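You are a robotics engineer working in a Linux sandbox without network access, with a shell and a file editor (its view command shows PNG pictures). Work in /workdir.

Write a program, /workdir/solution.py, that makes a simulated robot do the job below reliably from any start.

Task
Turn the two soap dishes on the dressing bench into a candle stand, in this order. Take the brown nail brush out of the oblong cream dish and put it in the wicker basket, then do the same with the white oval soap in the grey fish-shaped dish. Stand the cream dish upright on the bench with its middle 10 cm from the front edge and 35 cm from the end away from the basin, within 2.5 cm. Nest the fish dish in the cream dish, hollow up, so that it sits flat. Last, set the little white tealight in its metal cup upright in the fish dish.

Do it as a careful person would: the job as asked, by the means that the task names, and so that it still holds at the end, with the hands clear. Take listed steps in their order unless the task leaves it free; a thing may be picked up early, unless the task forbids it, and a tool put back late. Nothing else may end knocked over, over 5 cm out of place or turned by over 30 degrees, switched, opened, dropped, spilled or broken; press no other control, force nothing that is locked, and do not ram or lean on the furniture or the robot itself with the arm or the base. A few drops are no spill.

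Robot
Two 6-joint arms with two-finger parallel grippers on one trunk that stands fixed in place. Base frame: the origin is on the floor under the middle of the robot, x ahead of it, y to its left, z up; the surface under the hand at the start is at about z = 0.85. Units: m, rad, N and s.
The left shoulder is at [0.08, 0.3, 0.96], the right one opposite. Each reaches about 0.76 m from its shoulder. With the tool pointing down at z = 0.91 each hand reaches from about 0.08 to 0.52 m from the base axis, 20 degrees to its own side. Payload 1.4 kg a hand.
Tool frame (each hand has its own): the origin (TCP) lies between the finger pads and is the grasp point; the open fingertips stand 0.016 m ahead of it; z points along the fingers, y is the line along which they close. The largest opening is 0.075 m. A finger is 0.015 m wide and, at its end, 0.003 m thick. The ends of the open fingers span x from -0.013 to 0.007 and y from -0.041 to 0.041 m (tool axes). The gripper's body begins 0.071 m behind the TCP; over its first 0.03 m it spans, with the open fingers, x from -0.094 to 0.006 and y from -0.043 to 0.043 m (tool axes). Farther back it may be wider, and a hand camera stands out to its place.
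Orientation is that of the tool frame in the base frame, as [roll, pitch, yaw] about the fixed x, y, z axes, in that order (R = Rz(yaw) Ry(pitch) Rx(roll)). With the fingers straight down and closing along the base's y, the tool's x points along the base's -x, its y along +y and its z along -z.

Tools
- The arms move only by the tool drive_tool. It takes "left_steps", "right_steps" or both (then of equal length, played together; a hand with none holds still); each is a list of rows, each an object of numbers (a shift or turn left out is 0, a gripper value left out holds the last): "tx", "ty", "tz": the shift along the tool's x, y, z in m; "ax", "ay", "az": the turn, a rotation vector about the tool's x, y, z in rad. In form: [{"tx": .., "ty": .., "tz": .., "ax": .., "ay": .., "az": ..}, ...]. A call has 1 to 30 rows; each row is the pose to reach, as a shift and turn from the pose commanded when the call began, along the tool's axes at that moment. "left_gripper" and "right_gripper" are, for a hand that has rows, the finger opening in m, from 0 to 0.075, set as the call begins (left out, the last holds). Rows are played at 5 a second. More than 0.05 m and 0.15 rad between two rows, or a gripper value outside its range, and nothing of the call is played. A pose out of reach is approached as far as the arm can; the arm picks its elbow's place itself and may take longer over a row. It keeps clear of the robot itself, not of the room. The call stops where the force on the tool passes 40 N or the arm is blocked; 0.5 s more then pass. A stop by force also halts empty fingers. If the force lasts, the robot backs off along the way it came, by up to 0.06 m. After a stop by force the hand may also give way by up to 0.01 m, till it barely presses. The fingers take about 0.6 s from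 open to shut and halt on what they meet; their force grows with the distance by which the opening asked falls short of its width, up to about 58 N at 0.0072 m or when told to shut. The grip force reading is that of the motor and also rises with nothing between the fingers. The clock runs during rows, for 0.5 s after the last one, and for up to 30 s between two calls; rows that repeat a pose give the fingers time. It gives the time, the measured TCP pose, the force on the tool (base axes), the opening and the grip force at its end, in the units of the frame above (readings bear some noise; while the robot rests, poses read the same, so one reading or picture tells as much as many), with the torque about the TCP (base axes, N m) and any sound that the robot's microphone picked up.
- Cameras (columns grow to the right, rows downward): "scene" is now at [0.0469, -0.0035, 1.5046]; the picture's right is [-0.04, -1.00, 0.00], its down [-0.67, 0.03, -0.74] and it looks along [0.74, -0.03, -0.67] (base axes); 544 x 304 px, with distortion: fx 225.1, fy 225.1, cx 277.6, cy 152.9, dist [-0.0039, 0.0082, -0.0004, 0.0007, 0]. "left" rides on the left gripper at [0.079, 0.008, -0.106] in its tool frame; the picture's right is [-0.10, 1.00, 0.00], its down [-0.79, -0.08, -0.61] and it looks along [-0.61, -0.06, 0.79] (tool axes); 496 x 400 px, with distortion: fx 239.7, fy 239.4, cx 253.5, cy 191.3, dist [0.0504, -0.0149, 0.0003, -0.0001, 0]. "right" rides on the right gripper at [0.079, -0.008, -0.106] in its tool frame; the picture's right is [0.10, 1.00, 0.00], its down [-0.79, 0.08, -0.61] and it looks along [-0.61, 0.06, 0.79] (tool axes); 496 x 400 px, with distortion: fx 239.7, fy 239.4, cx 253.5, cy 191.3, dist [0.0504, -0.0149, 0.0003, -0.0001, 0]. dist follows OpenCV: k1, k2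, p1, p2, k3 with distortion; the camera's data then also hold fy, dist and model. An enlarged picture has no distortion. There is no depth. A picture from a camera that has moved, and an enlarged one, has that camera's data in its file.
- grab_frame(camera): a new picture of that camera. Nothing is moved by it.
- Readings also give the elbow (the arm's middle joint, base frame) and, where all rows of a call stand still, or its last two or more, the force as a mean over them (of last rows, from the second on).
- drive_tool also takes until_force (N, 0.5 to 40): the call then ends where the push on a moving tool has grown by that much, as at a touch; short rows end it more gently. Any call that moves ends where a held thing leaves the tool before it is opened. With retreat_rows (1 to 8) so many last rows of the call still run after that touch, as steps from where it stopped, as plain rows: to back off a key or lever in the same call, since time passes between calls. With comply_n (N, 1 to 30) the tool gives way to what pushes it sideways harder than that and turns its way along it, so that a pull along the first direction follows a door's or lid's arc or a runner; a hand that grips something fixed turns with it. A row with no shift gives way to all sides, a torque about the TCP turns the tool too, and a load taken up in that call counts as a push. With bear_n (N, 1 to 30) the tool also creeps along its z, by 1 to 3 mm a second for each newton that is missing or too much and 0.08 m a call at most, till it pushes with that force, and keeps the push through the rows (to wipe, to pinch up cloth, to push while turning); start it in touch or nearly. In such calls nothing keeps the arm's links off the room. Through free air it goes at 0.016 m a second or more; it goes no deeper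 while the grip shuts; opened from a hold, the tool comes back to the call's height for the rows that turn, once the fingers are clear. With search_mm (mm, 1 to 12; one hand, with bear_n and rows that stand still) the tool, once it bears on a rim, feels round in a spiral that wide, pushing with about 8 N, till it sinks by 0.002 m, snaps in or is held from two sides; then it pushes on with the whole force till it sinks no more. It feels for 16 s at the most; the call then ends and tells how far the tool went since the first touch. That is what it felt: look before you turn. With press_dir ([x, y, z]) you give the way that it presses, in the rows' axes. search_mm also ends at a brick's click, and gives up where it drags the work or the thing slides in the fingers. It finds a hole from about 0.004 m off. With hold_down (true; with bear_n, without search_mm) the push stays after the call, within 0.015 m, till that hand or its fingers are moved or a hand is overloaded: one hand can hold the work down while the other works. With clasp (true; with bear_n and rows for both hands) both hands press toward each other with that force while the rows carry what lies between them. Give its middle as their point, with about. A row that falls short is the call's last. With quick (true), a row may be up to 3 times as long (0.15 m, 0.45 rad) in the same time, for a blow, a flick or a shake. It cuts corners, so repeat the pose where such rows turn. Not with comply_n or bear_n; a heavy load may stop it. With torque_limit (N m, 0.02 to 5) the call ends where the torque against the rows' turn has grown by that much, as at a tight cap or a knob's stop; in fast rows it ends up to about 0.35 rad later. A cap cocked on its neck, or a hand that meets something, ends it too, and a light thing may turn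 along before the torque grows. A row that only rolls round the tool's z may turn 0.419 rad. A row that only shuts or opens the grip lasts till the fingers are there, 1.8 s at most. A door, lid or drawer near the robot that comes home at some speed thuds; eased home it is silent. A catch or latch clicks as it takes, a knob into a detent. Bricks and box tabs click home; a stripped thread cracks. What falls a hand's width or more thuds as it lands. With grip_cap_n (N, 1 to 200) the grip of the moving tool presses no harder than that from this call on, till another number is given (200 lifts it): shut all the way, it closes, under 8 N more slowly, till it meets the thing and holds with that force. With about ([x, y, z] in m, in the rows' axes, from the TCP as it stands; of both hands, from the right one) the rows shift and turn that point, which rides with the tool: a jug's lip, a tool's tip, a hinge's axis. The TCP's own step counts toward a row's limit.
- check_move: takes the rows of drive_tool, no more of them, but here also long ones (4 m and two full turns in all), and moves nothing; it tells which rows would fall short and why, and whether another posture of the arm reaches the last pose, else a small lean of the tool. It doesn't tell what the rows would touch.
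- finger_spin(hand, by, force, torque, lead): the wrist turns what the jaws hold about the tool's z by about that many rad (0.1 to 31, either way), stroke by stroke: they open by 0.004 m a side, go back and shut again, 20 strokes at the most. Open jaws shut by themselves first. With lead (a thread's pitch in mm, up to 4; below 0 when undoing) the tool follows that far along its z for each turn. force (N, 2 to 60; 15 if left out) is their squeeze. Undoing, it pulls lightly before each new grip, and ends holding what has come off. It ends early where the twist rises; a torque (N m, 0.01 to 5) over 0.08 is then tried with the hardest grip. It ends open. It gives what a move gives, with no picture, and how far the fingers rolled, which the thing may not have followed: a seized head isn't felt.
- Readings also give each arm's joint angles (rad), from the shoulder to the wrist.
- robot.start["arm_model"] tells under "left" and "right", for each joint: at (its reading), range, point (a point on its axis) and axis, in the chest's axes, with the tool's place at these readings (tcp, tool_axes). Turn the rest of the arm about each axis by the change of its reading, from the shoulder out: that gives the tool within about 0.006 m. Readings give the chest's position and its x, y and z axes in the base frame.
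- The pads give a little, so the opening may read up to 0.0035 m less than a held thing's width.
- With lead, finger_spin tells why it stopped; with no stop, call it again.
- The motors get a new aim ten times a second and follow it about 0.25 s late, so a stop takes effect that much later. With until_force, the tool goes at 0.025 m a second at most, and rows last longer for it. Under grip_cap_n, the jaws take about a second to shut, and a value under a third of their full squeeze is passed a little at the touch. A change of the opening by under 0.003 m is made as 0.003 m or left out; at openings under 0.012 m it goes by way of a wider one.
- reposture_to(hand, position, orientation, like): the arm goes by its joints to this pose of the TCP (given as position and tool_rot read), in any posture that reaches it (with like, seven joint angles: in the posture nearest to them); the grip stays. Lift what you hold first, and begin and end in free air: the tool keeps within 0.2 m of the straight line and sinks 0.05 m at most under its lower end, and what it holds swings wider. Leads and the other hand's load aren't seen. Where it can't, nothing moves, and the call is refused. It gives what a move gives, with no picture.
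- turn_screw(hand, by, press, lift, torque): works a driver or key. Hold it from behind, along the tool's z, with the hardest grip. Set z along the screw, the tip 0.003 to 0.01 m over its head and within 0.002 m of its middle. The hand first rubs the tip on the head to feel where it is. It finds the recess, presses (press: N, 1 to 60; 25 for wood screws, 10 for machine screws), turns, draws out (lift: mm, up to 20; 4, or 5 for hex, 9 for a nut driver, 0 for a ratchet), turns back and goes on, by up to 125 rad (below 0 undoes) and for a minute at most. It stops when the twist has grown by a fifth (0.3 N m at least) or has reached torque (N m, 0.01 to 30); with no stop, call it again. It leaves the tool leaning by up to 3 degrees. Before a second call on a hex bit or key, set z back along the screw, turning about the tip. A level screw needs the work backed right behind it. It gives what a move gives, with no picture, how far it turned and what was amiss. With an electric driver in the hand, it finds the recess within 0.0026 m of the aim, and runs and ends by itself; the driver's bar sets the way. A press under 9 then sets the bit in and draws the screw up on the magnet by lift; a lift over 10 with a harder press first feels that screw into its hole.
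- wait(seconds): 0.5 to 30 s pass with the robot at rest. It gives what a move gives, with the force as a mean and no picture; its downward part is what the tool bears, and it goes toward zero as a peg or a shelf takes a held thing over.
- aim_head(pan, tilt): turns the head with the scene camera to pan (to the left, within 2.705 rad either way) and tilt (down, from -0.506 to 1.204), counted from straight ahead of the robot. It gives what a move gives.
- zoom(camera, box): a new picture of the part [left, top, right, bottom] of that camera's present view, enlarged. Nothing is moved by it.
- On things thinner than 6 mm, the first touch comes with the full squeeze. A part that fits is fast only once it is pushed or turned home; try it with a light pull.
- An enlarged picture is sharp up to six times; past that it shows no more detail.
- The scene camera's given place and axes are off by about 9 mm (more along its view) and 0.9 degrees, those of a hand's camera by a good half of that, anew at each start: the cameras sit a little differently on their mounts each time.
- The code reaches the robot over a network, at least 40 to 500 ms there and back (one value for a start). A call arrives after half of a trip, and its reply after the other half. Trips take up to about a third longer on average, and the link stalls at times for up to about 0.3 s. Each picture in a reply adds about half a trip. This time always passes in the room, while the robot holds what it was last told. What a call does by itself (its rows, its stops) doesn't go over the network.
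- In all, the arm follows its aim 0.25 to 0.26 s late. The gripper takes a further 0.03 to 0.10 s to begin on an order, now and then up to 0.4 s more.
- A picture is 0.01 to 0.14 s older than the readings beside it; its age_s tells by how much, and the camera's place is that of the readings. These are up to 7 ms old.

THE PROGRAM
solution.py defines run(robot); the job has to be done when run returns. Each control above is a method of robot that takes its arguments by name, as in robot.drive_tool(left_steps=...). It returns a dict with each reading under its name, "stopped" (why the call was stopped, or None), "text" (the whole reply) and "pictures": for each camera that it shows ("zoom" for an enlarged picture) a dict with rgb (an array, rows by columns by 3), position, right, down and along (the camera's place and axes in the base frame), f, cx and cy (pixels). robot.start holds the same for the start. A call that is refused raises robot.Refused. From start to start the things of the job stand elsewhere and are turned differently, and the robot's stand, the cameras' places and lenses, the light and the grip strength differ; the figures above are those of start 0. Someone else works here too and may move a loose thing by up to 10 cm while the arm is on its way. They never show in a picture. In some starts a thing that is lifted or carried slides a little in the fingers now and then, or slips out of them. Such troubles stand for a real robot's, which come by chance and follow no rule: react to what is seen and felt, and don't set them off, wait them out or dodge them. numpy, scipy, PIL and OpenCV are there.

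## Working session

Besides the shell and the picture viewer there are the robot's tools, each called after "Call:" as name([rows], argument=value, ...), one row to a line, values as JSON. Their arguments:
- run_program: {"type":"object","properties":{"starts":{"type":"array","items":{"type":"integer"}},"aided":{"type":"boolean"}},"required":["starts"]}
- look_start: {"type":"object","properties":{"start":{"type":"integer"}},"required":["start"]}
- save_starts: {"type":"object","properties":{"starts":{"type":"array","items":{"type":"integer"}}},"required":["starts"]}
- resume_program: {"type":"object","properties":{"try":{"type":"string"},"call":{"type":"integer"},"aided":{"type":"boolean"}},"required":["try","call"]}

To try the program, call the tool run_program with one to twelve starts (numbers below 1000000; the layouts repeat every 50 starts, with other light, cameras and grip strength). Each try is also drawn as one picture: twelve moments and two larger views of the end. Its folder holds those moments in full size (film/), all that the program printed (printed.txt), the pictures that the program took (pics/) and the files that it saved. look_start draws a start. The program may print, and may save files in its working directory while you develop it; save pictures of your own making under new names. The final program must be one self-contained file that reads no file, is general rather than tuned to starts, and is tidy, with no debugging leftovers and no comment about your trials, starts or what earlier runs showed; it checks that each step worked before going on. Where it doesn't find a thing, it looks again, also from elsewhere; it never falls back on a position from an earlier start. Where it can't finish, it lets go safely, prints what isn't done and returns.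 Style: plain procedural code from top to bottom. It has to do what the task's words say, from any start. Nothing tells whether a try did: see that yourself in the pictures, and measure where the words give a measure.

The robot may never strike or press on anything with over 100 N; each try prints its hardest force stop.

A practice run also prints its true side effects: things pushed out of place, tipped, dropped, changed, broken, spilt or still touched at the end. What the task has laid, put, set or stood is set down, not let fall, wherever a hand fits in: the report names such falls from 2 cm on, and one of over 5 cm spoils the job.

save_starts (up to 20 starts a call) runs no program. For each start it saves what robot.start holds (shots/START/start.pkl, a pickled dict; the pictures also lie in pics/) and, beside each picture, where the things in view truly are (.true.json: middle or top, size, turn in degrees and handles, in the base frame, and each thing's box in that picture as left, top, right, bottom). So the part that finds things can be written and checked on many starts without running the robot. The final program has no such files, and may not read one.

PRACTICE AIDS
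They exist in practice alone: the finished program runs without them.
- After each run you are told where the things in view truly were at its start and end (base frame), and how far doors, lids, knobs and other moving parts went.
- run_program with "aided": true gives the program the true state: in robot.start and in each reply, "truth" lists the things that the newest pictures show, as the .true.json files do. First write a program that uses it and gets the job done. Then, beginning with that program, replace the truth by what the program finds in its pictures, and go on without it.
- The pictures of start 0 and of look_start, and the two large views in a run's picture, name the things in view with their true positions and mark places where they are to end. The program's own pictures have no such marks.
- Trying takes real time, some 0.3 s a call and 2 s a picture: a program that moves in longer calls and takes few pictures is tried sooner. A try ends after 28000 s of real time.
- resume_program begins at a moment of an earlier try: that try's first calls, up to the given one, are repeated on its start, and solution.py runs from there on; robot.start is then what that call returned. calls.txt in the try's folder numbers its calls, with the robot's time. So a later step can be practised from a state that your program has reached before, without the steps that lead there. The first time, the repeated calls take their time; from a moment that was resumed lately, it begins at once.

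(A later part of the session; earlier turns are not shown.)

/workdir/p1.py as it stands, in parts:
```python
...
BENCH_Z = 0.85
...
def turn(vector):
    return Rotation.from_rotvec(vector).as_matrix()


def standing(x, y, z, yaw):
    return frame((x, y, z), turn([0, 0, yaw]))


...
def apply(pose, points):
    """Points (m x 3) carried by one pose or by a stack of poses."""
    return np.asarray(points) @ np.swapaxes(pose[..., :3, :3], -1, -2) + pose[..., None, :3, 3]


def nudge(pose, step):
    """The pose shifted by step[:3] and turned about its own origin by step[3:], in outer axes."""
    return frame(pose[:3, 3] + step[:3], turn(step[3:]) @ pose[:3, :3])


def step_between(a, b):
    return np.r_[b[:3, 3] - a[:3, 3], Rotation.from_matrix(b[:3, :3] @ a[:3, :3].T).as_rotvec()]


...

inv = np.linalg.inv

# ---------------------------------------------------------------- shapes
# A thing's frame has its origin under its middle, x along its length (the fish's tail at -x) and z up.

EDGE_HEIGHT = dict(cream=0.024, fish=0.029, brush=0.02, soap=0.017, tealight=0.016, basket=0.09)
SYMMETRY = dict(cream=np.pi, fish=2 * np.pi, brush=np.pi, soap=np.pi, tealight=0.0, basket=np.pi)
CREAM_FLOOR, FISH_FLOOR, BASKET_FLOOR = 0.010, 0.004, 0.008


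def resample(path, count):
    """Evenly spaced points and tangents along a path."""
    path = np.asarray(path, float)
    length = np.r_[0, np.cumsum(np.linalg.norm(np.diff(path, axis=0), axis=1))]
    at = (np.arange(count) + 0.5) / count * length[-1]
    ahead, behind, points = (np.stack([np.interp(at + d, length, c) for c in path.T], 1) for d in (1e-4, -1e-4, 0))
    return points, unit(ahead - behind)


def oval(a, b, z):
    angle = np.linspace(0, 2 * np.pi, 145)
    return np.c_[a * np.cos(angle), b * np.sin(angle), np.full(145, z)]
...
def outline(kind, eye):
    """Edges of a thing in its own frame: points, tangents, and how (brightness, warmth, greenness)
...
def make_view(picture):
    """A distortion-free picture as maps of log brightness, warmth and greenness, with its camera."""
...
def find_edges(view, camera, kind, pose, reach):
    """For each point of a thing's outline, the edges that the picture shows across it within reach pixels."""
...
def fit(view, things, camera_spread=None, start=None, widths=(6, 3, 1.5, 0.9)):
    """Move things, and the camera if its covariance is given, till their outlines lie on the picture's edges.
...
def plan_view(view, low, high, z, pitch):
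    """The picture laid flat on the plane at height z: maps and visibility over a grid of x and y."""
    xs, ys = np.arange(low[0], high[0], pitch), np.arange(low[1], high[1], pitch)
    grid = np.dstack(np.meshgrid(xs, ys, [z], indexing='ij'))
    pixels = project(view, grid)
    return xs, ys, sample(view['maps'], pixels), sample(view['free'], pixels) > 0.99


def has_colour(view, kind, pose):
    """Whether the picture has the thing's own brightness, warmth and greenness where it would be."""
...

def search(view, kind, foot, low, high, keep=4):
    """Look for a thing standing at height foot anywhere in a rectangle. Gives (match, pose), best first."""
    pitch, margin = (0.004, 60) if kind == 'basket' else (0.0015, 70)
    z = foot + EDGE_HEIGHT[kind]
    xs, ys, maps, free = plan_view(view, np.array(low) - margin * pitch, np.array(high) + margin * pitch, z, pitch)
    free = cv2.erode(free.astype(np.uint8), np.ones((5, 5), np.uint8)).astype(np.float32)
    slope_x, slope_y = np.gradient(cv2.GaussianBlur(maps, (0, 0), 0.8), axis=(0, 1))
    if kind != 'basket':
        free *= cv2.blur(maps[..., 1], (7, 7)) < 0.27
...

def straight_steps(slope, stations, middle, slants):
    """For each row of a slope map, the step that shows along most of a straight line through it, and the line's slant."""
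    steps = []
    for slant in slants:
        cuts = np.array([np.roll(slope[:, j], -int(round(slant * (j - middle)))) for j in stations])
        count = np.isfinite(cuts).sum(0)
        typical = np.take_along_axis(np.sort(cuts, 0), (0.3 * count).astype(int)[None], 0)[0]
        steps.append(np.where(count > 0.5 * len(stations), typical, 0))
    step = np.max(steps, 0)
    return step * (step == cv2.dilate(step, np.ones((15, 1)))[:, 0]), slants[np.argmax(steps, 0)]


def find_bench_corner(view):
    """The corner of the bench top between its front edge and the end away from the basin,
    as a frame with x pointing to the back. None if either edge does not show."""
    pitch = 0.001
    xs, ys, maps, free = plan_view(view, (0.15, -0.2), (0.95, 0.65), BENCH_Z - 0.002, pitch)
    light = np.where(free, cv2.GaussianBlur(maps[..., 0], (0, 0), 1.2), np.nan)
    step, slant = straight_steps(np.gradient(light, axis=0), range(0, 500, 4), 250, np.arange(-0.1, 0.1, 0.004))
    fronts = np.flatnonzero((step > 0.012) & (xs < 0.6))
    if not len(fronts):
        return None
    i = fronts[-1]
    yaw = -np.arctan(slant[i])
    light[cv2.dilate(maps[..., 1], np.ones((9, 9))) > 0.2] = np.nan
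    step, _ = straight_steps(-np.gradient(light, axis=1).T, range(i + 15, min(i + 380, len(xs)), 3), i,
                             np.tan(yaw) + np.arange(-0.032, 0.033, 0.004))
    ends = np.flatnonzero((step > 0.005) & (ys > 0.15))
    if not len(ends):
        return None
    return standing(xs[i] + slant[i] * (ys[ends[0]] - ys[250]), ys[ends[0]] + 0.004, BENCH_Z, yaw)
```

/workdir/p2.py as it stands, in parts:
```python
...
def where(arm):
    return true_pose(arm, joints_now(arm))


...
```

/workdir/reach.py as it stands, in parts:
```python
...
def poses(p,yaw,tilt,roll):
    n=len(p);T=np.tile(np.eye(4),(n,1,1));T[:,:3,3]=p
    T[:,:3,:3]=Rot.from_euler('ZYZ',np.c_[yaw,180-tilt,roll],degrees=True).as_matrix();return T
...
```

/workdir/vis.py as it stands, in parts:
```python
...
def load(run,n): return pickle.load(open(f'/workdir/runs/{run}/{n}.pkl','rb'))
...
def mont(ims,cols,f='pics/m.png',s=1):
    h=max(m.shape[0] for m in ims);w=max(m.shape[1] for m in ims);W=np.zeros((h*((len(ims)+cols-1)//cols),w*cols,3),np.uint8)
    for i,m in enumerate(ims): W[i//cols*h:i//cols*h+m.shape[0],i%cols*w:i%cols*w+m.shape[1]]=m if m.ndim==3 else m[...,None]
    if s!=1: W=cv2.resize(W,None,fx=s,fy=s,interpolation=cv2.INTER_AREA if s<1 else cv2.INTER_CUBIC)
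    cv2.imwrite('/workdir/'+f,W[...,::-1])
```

```bash
cd /workdir; cat exlib.py; cat ex.py; cat reach.py; cat t1.py; ls runs runs/008_start0; python3 -c "
import json;print(json.dumps(json.load(open('shots/0/pics/000_scene.true.json')))[:5000])"
```

```text
import numpy as np, json, pickle
from scipy.spatial.transform import Rotation as Rot
def pose(p,yaw=0,tilt=0,roll=0):
    T=np.eye(4);T[:3,3]=p
    T[:3,:3]=Rot.from_euler('ZYZ',[yaw,180-tilt,roll],degrees=True).as_matrix()
    return T
def ik(h,T):
    side=1 if h=='left' else -1
    R=T[...,:3,:3];p=T[...,:3,3]
    W=p-0.044*R[...,0]-0.1664*R[...,2]-[0.06,0.3*side,0.96]
    yaw=np.arctan2(W[...,1],W[...,0]);c,s=np.cos(yaw)[...,None],np.sin(yaw)[...,None]
    M0=c*R[...,0,:]+s*R[...,1,:];M1=-s*R[...,0,:]+c*R[...,1,:];M2=R[...,2,:]
    a=np.arcsin(np.clip(-M1[...,2],-1,1));phi=np.arctan2(M0[...,2],M2[...,2])%(2*np.pi);b=np.arctan2(M1[...,0],M1[...,1])
    r=np.hypot(W[...,0],W[...,1])-0.02-0.0739*np.sin(phi);z=W[...,2]-0.0739*np.cos(phi)
    L1,L2=0.264,np.hypot(0.06,0.245);off=np.arctan2(0.06,0.245)
    d=np.hypot(r,z);e=np.arccos(np.clip((d*d-L1*L1-L2*L2)/(2*L1*L2),-1,1))
    q2=np.arctan2(r,z)-np.arctan2(L2*np.sin(e),L1+L2*np.cos(e));q4=e+off
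    return np.stack([-side*yaw,q2,q4,phi-q2-q4,np.pi/2-side*a,-side*b],-1),L1+L2-d
class Ex:
    def __init__(s,robot):
        s.robot=robot;s.cmd={};s.n=0
        for h in ['left','right']:
            T=np.eye(4);T[:3,:3]=Rot.from_euler('xyz',robot.start[h+'_tool_rot']).as_matrix();T[:3,3]=robot.start[h+'_position'];s.cmd[h]=T
    def go(s,h,T,g=None,step=0.03,**kw):
        D=np.linalg.inv(s.cmd[h])@T
        rv=Rot.from_matrix(D[:3,:3]).as_rotvec();t=D[:3,3]
        n=int(max(np.linalg.norm(t)/step,np.linalg.norm(rv)/0.12))+1
        rows=[dict(zip(['tx','ty','tz','ax','ay','az'],map(float,np.r_[t,rv]*(i+1)/n))) for i in range(n)]
        kw[h+'_steps']=rows
        if g is not None: kw[h+'_gripper']=g
        r=s.robot.drive_tool(**kw)
        s.cmd[h]=T;s.last=r
        print(h[0],np.round(T[:3,3],4),np.round((r[h+'_position']-T[:3,3])*1000,1),r[h+'_ft_force'],r[h+'_grip_width'],r[h+'_gripper_force'],r['stopped'] or '',*[l for l in r['text'].split('\n') if ':' not in l or 'short' in l])
        return r
    def snap(s,name,r,cam):
        pickle.dump((r['pictures'][cam],s.last),open(name+'.pkl','wb'))
    def grab(s,name,cam):
        r=s.robot.grab_frame(camera=cam);s.snap(name,r,cam);return r['pictures'][cam]
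    def zoomat(s,name,p,h,cam='scene',c=None):
        if c is None: c=s.robot.grab_frame(camera=cam)['pictures'][cam]
        d=np.array(p)-c['position']
        u,v=c['cx']+c['f']*d@c['right']/(d@c['along']), c['cy']+c['f']*d@c['down']/(d@c['along'])
        k=c['rgb'].shape[0]/c['rgb'].shape[1]
        r=s.robot.zoom(camera=cam,box=[int(u-h),int(v-h*k),int(u+h),int(v+h*k)])
        s.snap(name,r,'zoom')
def run(robot):
    e=Ex(robot);go=e.go
    tr={t['name']:t for t in robot.start['truth'] if 'centre' in t}
    cream=np.array(tr['soap dish']['centre']);fish=cream+[0,0.28,0]
    robot.aim_head(pan=0.0,tilt=0.95)
    go('left',pose([0.39,0.3,1.0]),0.075);go('right',pose([0.39,-0.3,1.0]))
    park={'left':pose([0.22,0.38,1.0]),'right':pose([0.22,-0.42,1.0])}
    go('right',park['right']);go('left',park['left'])
    r=robot.grab_frame(camera='scene');c=r['pictures']['scene']
    json.dump(r['truth'],open('truth.json','w'))
    e.snap('s_full',r,'scene')
    e.zoomat('s_cream',cream,45,c=c);e.zoomat('s_fish',fish,45,c=c);e.zoomat('s_tea',tr['tealight']['centre'] if 'tealight' in tr else cream+[0.05,-0.15,0],45,c=c)
    e.zoomat('s_basket',tr['guest basket']['centre'],60,c=c)
    e.zoomat('s_l',cream+[0.05,0.3,0],100,c=c);e.zoomat('s_r',cream+[0.05,-0.08,0],100,c=c)
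    rng=np.random.default_rng(int(cream[0]*1000+cream[1]*100))
    for h in ['left','right']:
        k=0
        while k<12:
            tgt=[cream,fish,(cream+fish)/2][k%3] if h=='left' else [cream,cream,(cream+fish)/2][k%3]
            az=np.degrees(np.arctan2(tgt[1]-(0.3 if h=='left' else -0.3),tgt[0]-0.06))
            T=pose([0,0,0],az+rng.uniform(-40,40),rng.uniform(-10,45),rng.uniform(-70,70))
            v=T[:3,:3]@np.array([-0.4,0,0.92]);C=tgt-v*rng.uniform(0.18,0.28)
            T[:3,3]=C-T[:3,:3]@[0.079,0,-0.106]
            q,sl=ik(h,T)
            if sl<0.012 or abs(q[3])>1.48 or abs(q[5])>1.9 or T[2,3]<0.97 or C[2]<1.0 or T[1,3]>0.33 or v[2]>-0.55: continue
            if T[2,3]<1.0 and T[0,3]>cream[0]+0.0: continue
            go(h,T);e.grab(f'{h}_{k}',h);k+=1
        go(h,park[h])
from exlib import *
import itertools
LO=np.array([-2.5,-1.5,0.3,-1.5,0.1,-2.0]);HI=np.array([2.5,2.0,3.0,1.49,3.05,2.0])
def ok(h,T,m=0.008):
    q,sl=ik(h,T);return (sl>m)&(q>LO).all(-1)&(q<HI).all(-1)
def hand(w):
    P=[]
    for z,x0,x1,t in [(0.016,-0.005,0.005,0.003),(0,-0.02,0.006,0.008),(-0.02,-0.038,0.007,0.015),(-0.035,-0.055,0.008,0.022),(-0.05,-0.094,0.008,0.028),(-0.066,-0.094,0.008,0.028)]:
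        for x in np.linspace(x0,x1,2+int((x1-x0)/0.03)):
            for s in (-1,1): P.append([x,s*(w/2+t),z])
    for x in np.linspace(-0.094,0.006,5):
        for y in (-0.043,0,0.043): P.append([x,y,-0.085])
    for z in (-0.11,-0.14,-0.17):
        for a in np.arange(8)*np.pi/4: P.append([-0.044+0.03*np.cos(a),0.03*np.sin(a),z])
    for x in np.arange(0,0.08,0.015): P.append([x,0.006,-0.11])
    for d in itertools.product((-1,1),repeat=3): P.append(np.array([0.085,0.008,-0.114])+0.013*np.array(d))
    return np.array(P)
def bdist(P,b):
    c,s=np.cos(b[2]),np.sin(b[2]);x=P[...,0]-b[0];y=P[...,1]-b[1];z=P[...,2]-0.85
    u=np.abs(c*x+s*y);v=np.abs(-s*x+c*y);r=0.025
    qx=u-(0.144-r);qy=v-(0.104-r)
    d=np.hypot(np.maximum(qx,0),np.maximum(qy,0))+np.minimum(np.maximum(qx,qy),0)-r
    zz=np.clip(z,0,0.094);return np.hypot(d+0.018*(1-zz/0.094),z-zz)-0.006
def poses(p,yaw,tilt,roll):
    n=len(p);T=np.tile(np.eye(4),(n,1,1));T[:,:3,3]=p
    T[:,:3,:3]=Rot.from_euler('ZYZ',np.c_[yaw,180-tilt,roll],degrees=True).as_matrix();return T
if __name__=='__main__':
  for name,p in [('brush',(0.51,-0.13,0.885)),('brush',(0.51,-0.08,0.885)),('brush',(0.51,-0.03,0.885)),('brush',(0.46,-0.13,0.885)),('brush',(0.41,-0.13,0.885)),('goal',(0.5,0.01,0.885)),('goal',(0.5,0.06,0.885)),('goal',(0.5,0.11,0.885)),('soap',(0.51,0.15,0.88))]:
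    o=[]
    for h in ['left','right']:
        t=[t for t in range(0,80) if ok(h,pose(p,0,t))]
        az=np.degrees(np.arctan2(p[1]-(0.3 if h=='left' else -0.3),p[0]-0.06))
        t2=[t for t in range(0,80) if ok(h,pose(p,az,t))]
        o.append((h,t[:1],t2[:1]))
    print(name,p,o)
  rng=np.random.default_rng(0);H=hand(0.045)
  for b in [(0.7,0.06,-90),(0.711,0.003,-89),(0.734,0.095,97),(0.7,0.11,-90),(0.65,0.01,-90),(0.6,0.06,-90)]:
    b=(b[0],b[1],np.radians(b[2]))
    for h in ['left','right']:
      for rl in [(-20,20),(20,60),(60,115),(-60,-20),(-115,-60)]:
        n=40000
        p=np.c_[b[0]+rng.uniform(-0.07,0.03,n),b[1]+rng.uniform(-0.1,0.1,n),np.full(n,0.89)]
        A=np.c_[rng.uniform(-70,70,n),rng.uniform(0,65,n),rng.uniform(*rl,n)]
        T=poses(p,*A.T);k=ok(h,T)
        if not k.any(): continue
        T=T[k];A=A[k];P=np.einsum('nij,mj->nmi',T[:,:3,:3],H)+T[:,None,:3,3]
        cl=np.minimum(bdist(P,b).min(1),bdist(T[:,:3,3],b)-0.04);i=cl.argmax()
        if cl[i]>0.004: print(np.round(b,2),h,rl,'cl %.3f'%cl[i],np.round(T[i,:3,3],3),np.round(A[i]))
import p1 as P
from p1 import *
from dbg import *
def shiftsearch(view,things,R=44):
    best=[]
    g=np.dstack([cv2.Sobel(cv2.GaussianBlur(view['maps'],(0,0),1.2),-1,*d,scale=1/8) for d in((1,0),(0,1))])*view['free'][...,None]
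    for roll in np.radians([-6,-3,0,3,6]):
      for fw in (-0.012,0,0.012):
        cam0=view['pose']@frame((0,0,fw),turn([0,0,roll]))
        E=[(find_edges(view,cam0,k,T,1),outline(k,apply(inv(T),[cam0[:3,3]])[0])[2]) for k,T,_ in things]
        px=np.concatenate([e['pixels'] for e,_ in E])[::2];n=np.concatenate([e['normal'] for e,_ in E])[::2];ch=np.concatenate([c for _,c in E])[::2]
        d=np.array(list(itertools.product(range(-R,R+1,3),repeat=2)))
        ray=np.c_[(px-view['centre'])/view['f'],np.ones(len(px))]
        Rs=turn(np.c_[d/view['f'],np.zeros(len(d))]);l=np.einsum('mj,njk->nmk',ray,Rs);u=view['centre']+view['f']*l[...,:2]/l[...,2:]
        G=np.concatenate([sample(np.ascontiguousarray(g[...,:3]),u),sample(np.ascontiguousarray(g[...,3:]),u)],-1)
        r=np.einsum('nmc,mc->nm',G[...,:3],ch*n[:,:1])+np.einsum('nmc,mc->nm',G[...,3:],ch*n[:,1:])
        sc=(r/(np.abs(r)+0.5)).sum(1);i=sc.argmax();best.append((sc[i],cam0@frame((0,0,0),Rs[i])))
    best.sort(key=lambda b:-b[0]);res=[]
    for _,c in best[:5]:
        p,m,C=fit(view,things,np.r_[[0.02]*3,[0.1]*3],[c]+[t[1] for t in things],widths=(4,3,2,1.5,1,0.9))
        res.append((sum(a*b for a,b in m),p,m,C))
    return max(res,key=lambda r:r[0])
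if __name__=='__main__':
  D=[];ims=[]
  for run in ['008_start0','008_start3','008_start14']:
    W=truthposes(P,json.load(open(f'runs/{run}/truth.json')));W['bench']=standing(W['cream'][0,3]-0.11,W['cream'][1,3]+0.49,0.85,0)
    for n in ['s_l','s_r','s_cream','s_fish','s_basket']+[f'{h}_{k}' for h in('left','right') for k in range(12)]:
        c,r=load(run,n);v=make_view(c)
        things=[(k,T,np.r_[0.0004,0.0004,0,0,0,0.008 if k=='basket' else 0]) for k,T in W.items()]
        sc,p,m,C=shiftsearch(v,things,44 if n[0]!='s' else 60)
        D.append((run,n,c,r,things,p,m,C))
        if n in('left_1','left_3','right_2','s_l') and run!='008_start0': ims.append(draw(P,v,[(t[0],q) for t,q in zip(things,p[1:])],p[0],2)[:560,100:900])
  pickle.dump(D,open('D.pkl','wb'));mont(ims[:6],2)
runs:
002_start1
005_start0
006_start0
007_start0
008_start0
008_start14
008_start3

runs/008_start0:
calls.txt
film
film.png
left_0.pkl
left_1.pkl
left_10.pkl
left_11.pkl
left_2.pkl
left_3.pkl
left_4.pkl
left_5.pkl
left_6.pkl
left_7.pkl
left_8.pkl
left_9.pkl
pics
printed.txt
right_0.pkl
right_1.pkl
right_10.pkl
right_11.pkl
right_2.pkl
right_3.pkl
right_4.pkl
right_5.pkl
right_6.pkl
right_7.pkl
right_8.pkl
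right_9.pkl
s_basket.pkl
s_cream.pkl
s_fish.pkl
s_full.pkl
s_l.pkl
s_r.pkl
s_tea.pkl
solution.py
truth.json
{"time_s": 0.0, "things": [{"name": "worn nail brush", "centre": [0.51, -0.08, 0.876], "size": [0.096, 0.046, 0.027], "yaw": 180.0, "tilt": 0, "foot_top_z": [0.862, 0.889], "box": [292, 187, 309, 215]}, {"name": "guest basket", "top": [0.7, 0.06, 0.858], "size": [0.242, 0.162], "yaw": -90.0}, {"name": "guest soap", "centre": [0.51, 0.2, 0.871], "size": [0.064, 0.046, 0.033], "yaw": -180.0, "tilt": 0, "foot_top_z": [0.854, 0.887], "box": [210, 194, 225, 211]}, {"name": "soap dish", "centre": [0.51, -0.08, 0.862], "size": [0.125, 0.09, 0.024], "yaw": 180.0, "tilt": 0, "foot_top_z": [0.85, 0.874], "box": [287, 186, 316, 218]}, {"name": "dressing bench top", "top": [0.79, -0.36, 0.85], "size": [0.74, 1.48], "yaw": -180.0}, {"name": "fish soap dish", "centre": [0.499, 0.2, 0.865], "size": [0.158, 0.089, 0.029], "yaw": 180.0, "tilt": 0, "foot_top_z": [0.85, 0.879], "box": [202, 185, 232, 227]}, {"name": "soap dish", "top": [0.51, -0.08, 0.86], "size": [0.091, 0.056], "yaw": 180.0}, {"name": "tealight", "centre": [0.523, -0.244, 0.858], "size": [0.038, 0.038, 0.017], "yaw": 121.0, "tilt": 0, "foot_top_z": [0.85, 0.867], "box": [342, 193, 355, 205]}, {"name": "spa dish", "top": [0.51, 0.2, 0.854], "size": [0.071, 0.049], "yaw": 180.0}, {"name": "bench top left drawer", "centre": [0.624, 0.171, 0.634], "handles": [[0.402, 0.171, 0.68]], "moves": "slides", "axis": [-1.0, 0.0, 0.0], "now": 0.0, "shut_open": [0.0, 0.43], "box": [169, 243, 289, 266]}, {"name": "guest basket", "centre": [0.7, 0.06, 0.9], "size": [0.3, 0.22, 0.1], "yaw": -90.0, "tilt": 0, "foot_top_z": [0.85, 0.95], "box": [217, 130, 301, 183]}, {"name": "comb", "centre": [0.79, -0.49, 0.852], "size": [0.175, 0.04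, 0.004], "yaw": 174.0, "tilt": 0, "foot_top_z": [0.85, 0.854], "box": [380, 136, 393, 146]}, {"name": "face cloth", "centre": [0.839, -0.266, 0.853], "corners": [[0.687, -0.412, 0.853], [0.989, -0.414, 0.853], [0.997, -0.111, 0.853], [0.695, -0.108, 0.853]], "top_z": 0.855, "own_corners": [[0.997, -0.111, 0.853], [0.695, -0.108, 0.853], [0.687, -0.412, 0.853], [0.989, -0.414, 0.853]], "lies_open": 1.0, "box": [298, 122, 376, 167]}, {"name": "linen cupboard left door", "centre": [0.434, -0.205, 0.449], "handles": [[0.402, -0.338, 0.69]], "moves": "turns", "axis": [0.0, 0.0, -1.0], "pivot": [0.427, -0.044, 0.0], "now": 0.0, "shut_open": [0.0, 100.0], "box": [287, 241, 385, 300]}]}
```

View /workdir/start0/pics/000_scene.png

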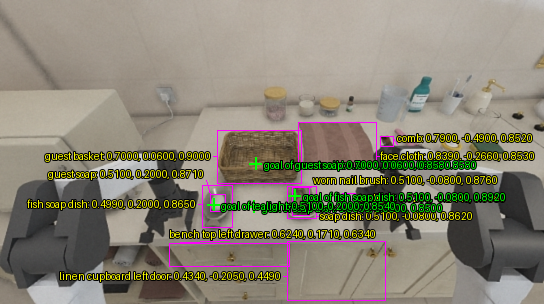

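```bash
cd /workdir; export OMP_NUM_THREADS=1 OPENBLAS_NUM_THREADS=1; python3 -c "
from vis import *
ims=[]
for run in ['008_start0','008_start14']:
  for n in ['s_l','s_r']:
    ims.append(load(run,n)[0]['rgb'])
for n in ['left_1','right_0']:
    ims.append(load('008_start0',n)[0]['rgb'])
mont(ims,2)"; cat t8.py
```

```text
import p1 as P,time
from p1 import *
from dbg import *
np.set_printoptions(linewidth=220,suppress=True,precision=3)
D=pickle.load(open('D2.pkl','rb'))
PR=dict(cream=[oblong(0.055,0.038,0.02,0.02)],fish=[oval(0.058,0.038,0.024),oval(0.004,0.008,0.026)+[-0.078,0,0]],brush=[oblong(0.035,0.01,0.005,0.026),oblong(0.06,0.034,0.01,0.02)],soap=[oval(0.015,0.01,0.025)],tealight=[oval(0.011,0.011,0.016)],basket=[oblong(0.14,0.098,0.03,0.095)])
st={};ims=[]
for run,n,c,r,things,p,m,C in D:
    v=make_view(c);v['pose']=p[0]
    for (k,_,_),T,mm in zip(things,p[1:],m):
        if k=='bench':
            if n=='s_l':
                xs,ys,maps,free=plan_view(v,T[:2,3]+[0.02,-0.012],T[:2,3]+[0.4,0.0125],0.848,0.001)
                print(run,np.round(np.median(np.diff(maps[free.all(1)][...,0],axis=1),0)*1000))
                print(run,np.round(np.median(np.diff(maps[free.all(1)][...,1],axis=1),0)*1000))
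                xs,ys,maps,free=plan_view(v,T[:2,3]+[-0.06,-0.15],T[:2,3]+[0.5,0.2],0.848,0.001)
                ims.append(np.clip(150+maps[::-1,::-1,0]*400,0,255).astype(np.uint8))
            continue
        if mm[1]<0.9: continue
        for i,pr in enumerate(PR[k]):
            u=project(v,apply(T,resample(pr,40)[0]));st.setdefault((k,i,n[0]=='s'),[]).append(np.median(sample(v['maps'],u),0))
for k in sorted(st): print(k,len(st[k]),np.min(st[k],0),np.max(st[k],0))
mont(ims,3)
```

View /workdir/pics/m.png

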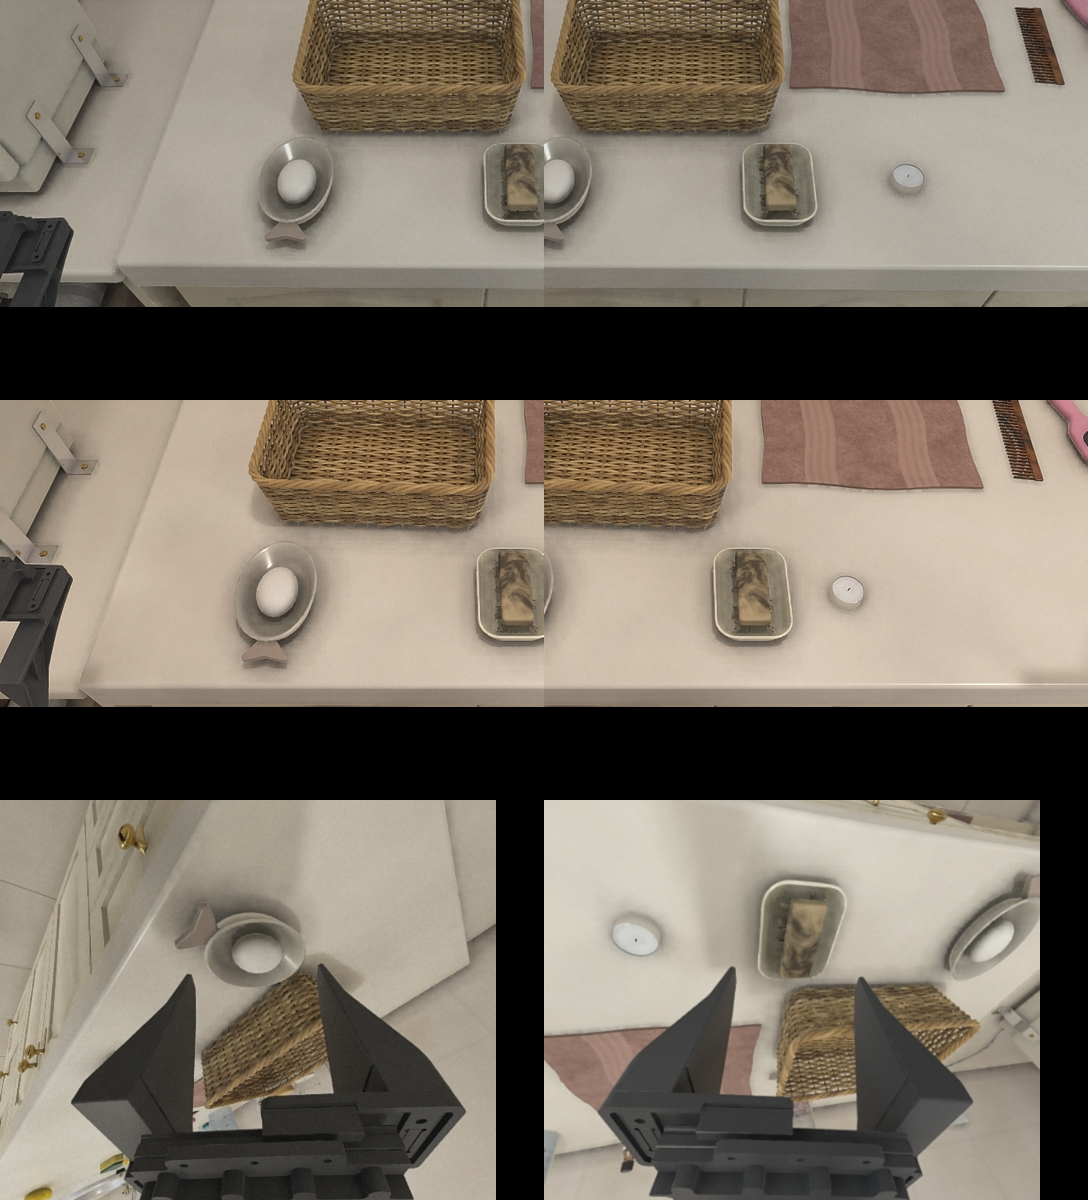

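```bash
cd /workdir; export OMP_NUM_THREADS=1 OPENBLAS_NUM_THREADS=1; cat > t9.py <<'E'
import p1 as P
from p1 import *
from dbg import *
np.set_printoptions(linewidth=200,precision=4,suppress=True)
for n in ['s_full','s_l','s_r']:
    c=load('008_start0',n)[0];print({k:(v.shape if k=='rgb' else np.round(v,4) if k!='model' and k!='file' else v) for k,v in c.items()})
D=pickle.load(open('D2.pkl','rb'))
for run,n,c,r,things,p,m,C in D:
    if n!='s_l': continue
    view=make_view(c);view['pose']=p[0];T=[t[1] for t in things if t[0]=='bench'][0]
    xs, ys, maps, free = plan_view(view, (0.15, -0.2), (0.95, 0.65), BENCH_Z - 0.002, 0.001)
    light = np.where(free, cv2.GaussianBlur(maps[..., 0], (0, 0), 1.2), np.nan)
    step, slant = straight_steps(np.gradient(light, axis=0), range(0, 500, 4), 250, np.arange(-0.1, 0.1, 0.004))
    print(T[:2,3],[(round(xs[i],3),round(step[i],3)) for i in np.flatnonzero(step>0.003)])
    i=np.flatnonzero((step > 0.012) & (xs < 0.6))[-1]
    light[cv2.dilate(maps[..., 1], np.ones((9, 9))) > 0.2] = np.nan
    step, _ = straight_steps(-np.gradient(light, axis=1).T, range(i + 15, min(i + 380, len(xs)), 3), i, np.arange(-0.032, 0.033, 0.004))
    print([(round(ys[i],3),round(step[i],3)) for i in np.flatnonzero(step>0.002)])
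E
python3 t9.py | sed 's/np.float[0-9]*//g'
```

```text
{'position': array([ 0.0341, -0.    ,  1.4859]), 'right': array([ 0.0001, -1.    ,  0.    ]), 'down': array([-0.8134, -0.0001, -0.5817]), 'along': array([ 0.5817,  0.    , -0.8134]), 'f': (225.1), 'cx': (277.6), 'cy': (152.9), 'fy': (225.1), 'dist': array([-0.0039,  0.0082, -0.0004,  0.0007,  0.    ]), 'model': 'radial', 'age_s': (0.084), 'rgb': (304, 544, 3)}
{'position': array([ 0.0341, -0.    ,  1.4859]), 'right': array([ 0.0001, -1.    ,  0.    ]), 'down': array([-0.8134,  0.    , -0.5817]), 'along': array([ 0.5817,  0.    , -0.8134]), 'f': (611.8), 'cx': (439.7), 'cy': (203.4), 'age_s': (0.104), 'rgb': (307, 544, 3)}
{'position': array([ 0.0341, -0.    ,  1.4859]), 'right': array([ 0.0001, -1.    ,  0.    ]), 'down': array([-0.8134,  0.    , -0.5817]), 'along': array([ 0.5817,  0.    , -0.8134]), 'f': (612.5), 'cx': (154.1), 'cy': (203.5), 'age_s': (0.077), 'rgb': (307, 544, 3)}
[0.4  0.41] [((0.373), (0.026)), ((0.399), (0.051))]
[((-0.107), (0.005)), ((0.147), (0.006)), ((0.171), (0.008)), ((0.406), (0.016)), ((0.502), (0.006)), ((0.523), (0.012)), ((0.541), (0.018)), ((0.577), (0.005))]
[0.35 0.41] [((0.326), (0.025)), ((0.35), (0.054)), ((0.66), (0.021)), ((0.914), (0.013))]
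[((0.151), (0.004)), ((0.174), (0.005)), ((0.405), (0.016)), ((0.496), (0.006)), ((0.497), (0.006)), ((0.498), (0.006)), ((0.499), (0.006)), ((0.527), (0.017)), ((0.533), (0.017)), ((0.536), (0.017)), ((0.537), (0.017)), ((0.57), (0.006)), ((0.571), (0.006)), ((0.572), (0.006)), ((0.574), (0.006)), ((0.575), (0.006)), ((0.576), (0.006))]
[0.3  0.41] [((0.3), (0.059)), ((0.58), (0.003)), ((0.766), (0.004))]
[((-0.087), (0.002)), ((-0.074), (0.002)), ((0.144), (0.006)), ((0.16), (0.006)), ((0.17), (0.007)), ((0.405), (0.02)), ((0.527), (0.021)), ((0.528), (0.021)), ((0.545), (0.023)), ((0.567), (0.01)), ((0.568), (0.01))]
```

```bash
cd /workdir; export OMP_NUM_THREADS=1 OPENBLAS_NUM_THREADS=1; mkdir -p old; cp p1.py p2.py old/; python3 - <<'E'
s=open('p1.py').read()
s=s.replace("import itertools\n\n","")
s=s.replace('''inv = np.linalg.inv
''','''inv = np.linalg.inv


def cheapest(cost, pool, rounds=30):
    """Refine a pool of trial rows by differential evolution. Gives the cheapest row and its cost."""
    random = np.random.default_rng(0)
    low, high = pool.min(0), pool.max(0)
    costs = cost(pool)
    for _ in range(rounds):
        keep = np.argsort(costs)[:40]
        a, b, c = pool[random.choice(keep, (3, 160))]
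        trial = np.clip(a + (b - c) * random.uniform(0, 0.9, (160, 1)) ** 2
                        + random.normal(0, 0.004, a.shape) * (high - low), low, high)
        pool, costs = np.r_[pool[keep], trial], np.r_[costs[keep], cost(trial)]
    return pool[costs.argmin()], costs.min()


def scatter(ranges, count=3000):
    low, high = np.array(ranges, float).T
    return np.random.default_rng(1).uniform(low, high, (count, len(low)))
''')
a=s.index('def search(');b=s.index('def straight_steps')
s=s[:a]+'''def edge_finder(maps, free):
    """Gives a function that maps where a picture has an edge of a given direction and change of colour."""
    slopes = np.gradient(cv2.GaussianBlur(maps, (0, 0), 0.8), axis=(0, 1))
    not_wicker = cv2.blur(maps[..., 1], (7, 7)) < 0.27

    @functools.lru_cache(None)
    def response(sector, change, wicker, width):
        first, second = (slope @ np.float32(change) for slope in slopes)
        across = np.maximum(first * np.cos(sector * np.pi / 8) + second * np.sin(sector * np.pi / 8), 0)
        strength = free * (wicker | not_wicker) * across ** 4 / (first ** 2 + second ** 2 + 0.1) ** 2
        return cv2.blur(cv2.dilate(np.float32(strength), np.ones((3, 3), np.uint8)), (width, width))
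    return response


def sectors_of(normals):
    return np.round(np.arctan2(normals[:, 1], normals[:, 0]) / np.pi * 8).astype(int) % 16


def search(view, kind, foot, low, high, keep=4):
    """Look for a thing standing at height foot anywhere in a rectangle. Gives the best match and its pose."""
    pitch, margin = (0.004, 60) if kind == 'basket' else (0.0015, 70)
    z = foot + EDGE_HEIGHT[kind]
    xs, ys, maps, free = plan_view(view, np.array(low) - margin * pitch, np.array(high) + margin * pitch, z, pitch)
    response = edge_finder(maps, cv2.erode(free.astype(np.uint8), np.ones((5, 5), np.uint8)))
    eye, middle = view['pose'][:3, 3], (np.array(low) + high) / 2
    rows, columns = len(xs) - 2 * margin, len(ys) - 2 * margin
    best, best_yaw = np.full((rows, columns), -1.0), np.zeros((rows, columns))
    for yaw in np.arange(0, SYMMETRY[kind] + 0.01, np.radians(7.5)):
        pose = standing(*middle, foot, yaw)
        points, tangents, changes = (part[::2] for part in outline(kind, apply(inv(pose), [eye])[0]))
        rays = [apply(pose, points + k * tangents) - eye for k in (0, 1e-4)]
        flat, ahead = (eye[:2] + ray[:, :2] * (z - eye[2]) / ray[:, 2:] for ray in rays)
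        cells = np.clip(np.round((flat - middle) / pitch).astype(int) + margin, 0, 2 * margin)
        total = sum(response(sector, tuple(change), kind == 'basket', 3)[i:i + rows, j:j + columns]
                    for (i, j), sector, change in zip(cells, (sectors_of(ahead - flat) - 4) % 16, changes))
        best_yaw[total > best] = yaw
        best = np.maximum(best, total)
    found = []
    for _ in range(keep):
        i, j = np.unravel_index(best.argmax(), best.shape)
        guess = standing(xs[i + margin], ys[j + margin], foot, best_yaw[i, j])
        best[max(i - 6, 0):i + 7, max(j - 6, 0):j + 7] = -1
        poses, [(match, seen)], _ = fit(view, [(kind, guess, sliding(kind, 0.02))], widths=(4, 2.5, 1.5, 0.9))
        found.append((match * min(1, seen / 0.8) * has_colour(view, kind, poses[1]), poses[1]))
    return max(found, key=lambda hit: hit[0])


def sliding(kind, distance):
    """The slack of a thing that stands upright and may lie that far from where it is expected."""
    return np.array([distance, distance, 0, 0, 0, 10 * distance if SYMMETRY[kind] else 0])


def likeliest_camera(view, things, spread):
    """The camera's pose, within its spread, from which the things' outlines meet the most edges."""
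    response = edge_finder(view['maps'], view['free'])
    height, width = view['free'].shape
    points, keys = [], []
    for kind, pose, _ in things:
        edges = find_edges(view, view['pose'], kind, pose, 1)
        changes = outline(kind, apply(inv(pose), [view['pose'][:3, 3]])[0])[2]
        near = (np.abs(edges['pixels'] - view['centre']) < (0.6 * width, 0.6 * height)).all(1)
        points += list(edges['points'][near][::2])
        keys += [(sector, tuple(change), kind == 'basket', 5) for sector, change
                 in zip(sectors_of(edges['normal'][near, ::-1])[::2], changes[near][::2])]
    if not points:
        return view['pose']
    root = np.linalg.cholesky(spread)

    def cost(draws):
        steps = draws @ root.T
        local = (np.array(points) - view['pose'][:3, 3] - steps[:, None, :3]) @ turn(steps[:, 3:]) @ view['pose'][:3, :3]
        pixels = view['centre'] + view['f'] * local[..., :2] / np.maximum(local[..., 2:], 0.01)
        columns, rows = np.clip(np.round(pixels), 0, (width - 1, height - 1)).astype(int).T
        return 0.4 * np.sum(draws ** 2, 1) - sum(response(*key)[row, column] for key, row, column in zip(keys, rows, columns))
    return nudge(view['pose'], root @ cheapest(cost, np.random.default_rng(2).normal(0, 1.1, (10000, 6)))[0])


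'''+s[b:]
s="import functools\n\n"+s
s=s.replace("def find_bench_corner(view):","def find_bench_corner(view, beyond):").replace("(step > 0.005) & (ys > 0.15)","(step > 0.007) & (ys > beyond)")
s=s.replace("""as a frame with x pointing to the back. None if either edge does not show.""","""as a frame with x pointing to the back. The end lies at a y over beyond. None if either edge does not show.""")
open('p1.py','w').write(s)
E
cat > t10.py <<'E'
import p1 as P,time
from p1 import *
from dbg import *
D=pickle.load(open('D2.pkl','rb'));rng=np.random.default_rng(0);bad=0;N=0;t=time.time()
for run,n,c,r,things,p,m,C in D:
    if n[0]=='s': continue
    v=make_view(c);v['pose']=nudge(v['pose'],np.r_[rng.normal(0,0.012,2),0,0,0,0]);S=np.diag(np.repeat([0.018,0.05],3)**2)
    th=[(k,T,sliding(k,0.002) if k!='bench' else np.array([.002,0,0,0,0,.005])) for k,T,_ in things]
    cam=likeliest_camera(v,th,S)
    q,mm,CC=fit(v,th,S,[cam]+[x[1] for x in th],widths=(3,2,1.5,0.9))
    e=step_between(p[0],q[0]);e0=step_between(p[0],v['pose']);N+=1
    if np.linalg.norm(e[:3])>0.006: bad+=1;print(run,n,(e0*1000).round(),(e*1000).round(),round(sum(a*b for a,b in mm),2),round(sum(a*b for a,b in m),2))
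print(bad,N,time.time()-t)
E
python3 t10.py
```

```text
008_start0 left_5 [ 12.   7.  -0. -63.  19. -97.] [ 12.   4.   3. -17.  46.  -5.] 1.85 1.44
008_start3 left_0 [ 32.  18.   1. -11.  37. -34.] [-4. -3.  4.  8. 10. 20.] 1.74 1.74
008_start3 left_2 [ 10.   7.  -1.  -7.  38. -18.] [-2. -6.  1.  9.  1. 21.] 2.55 2.53
3 72 52.456236839294434
```

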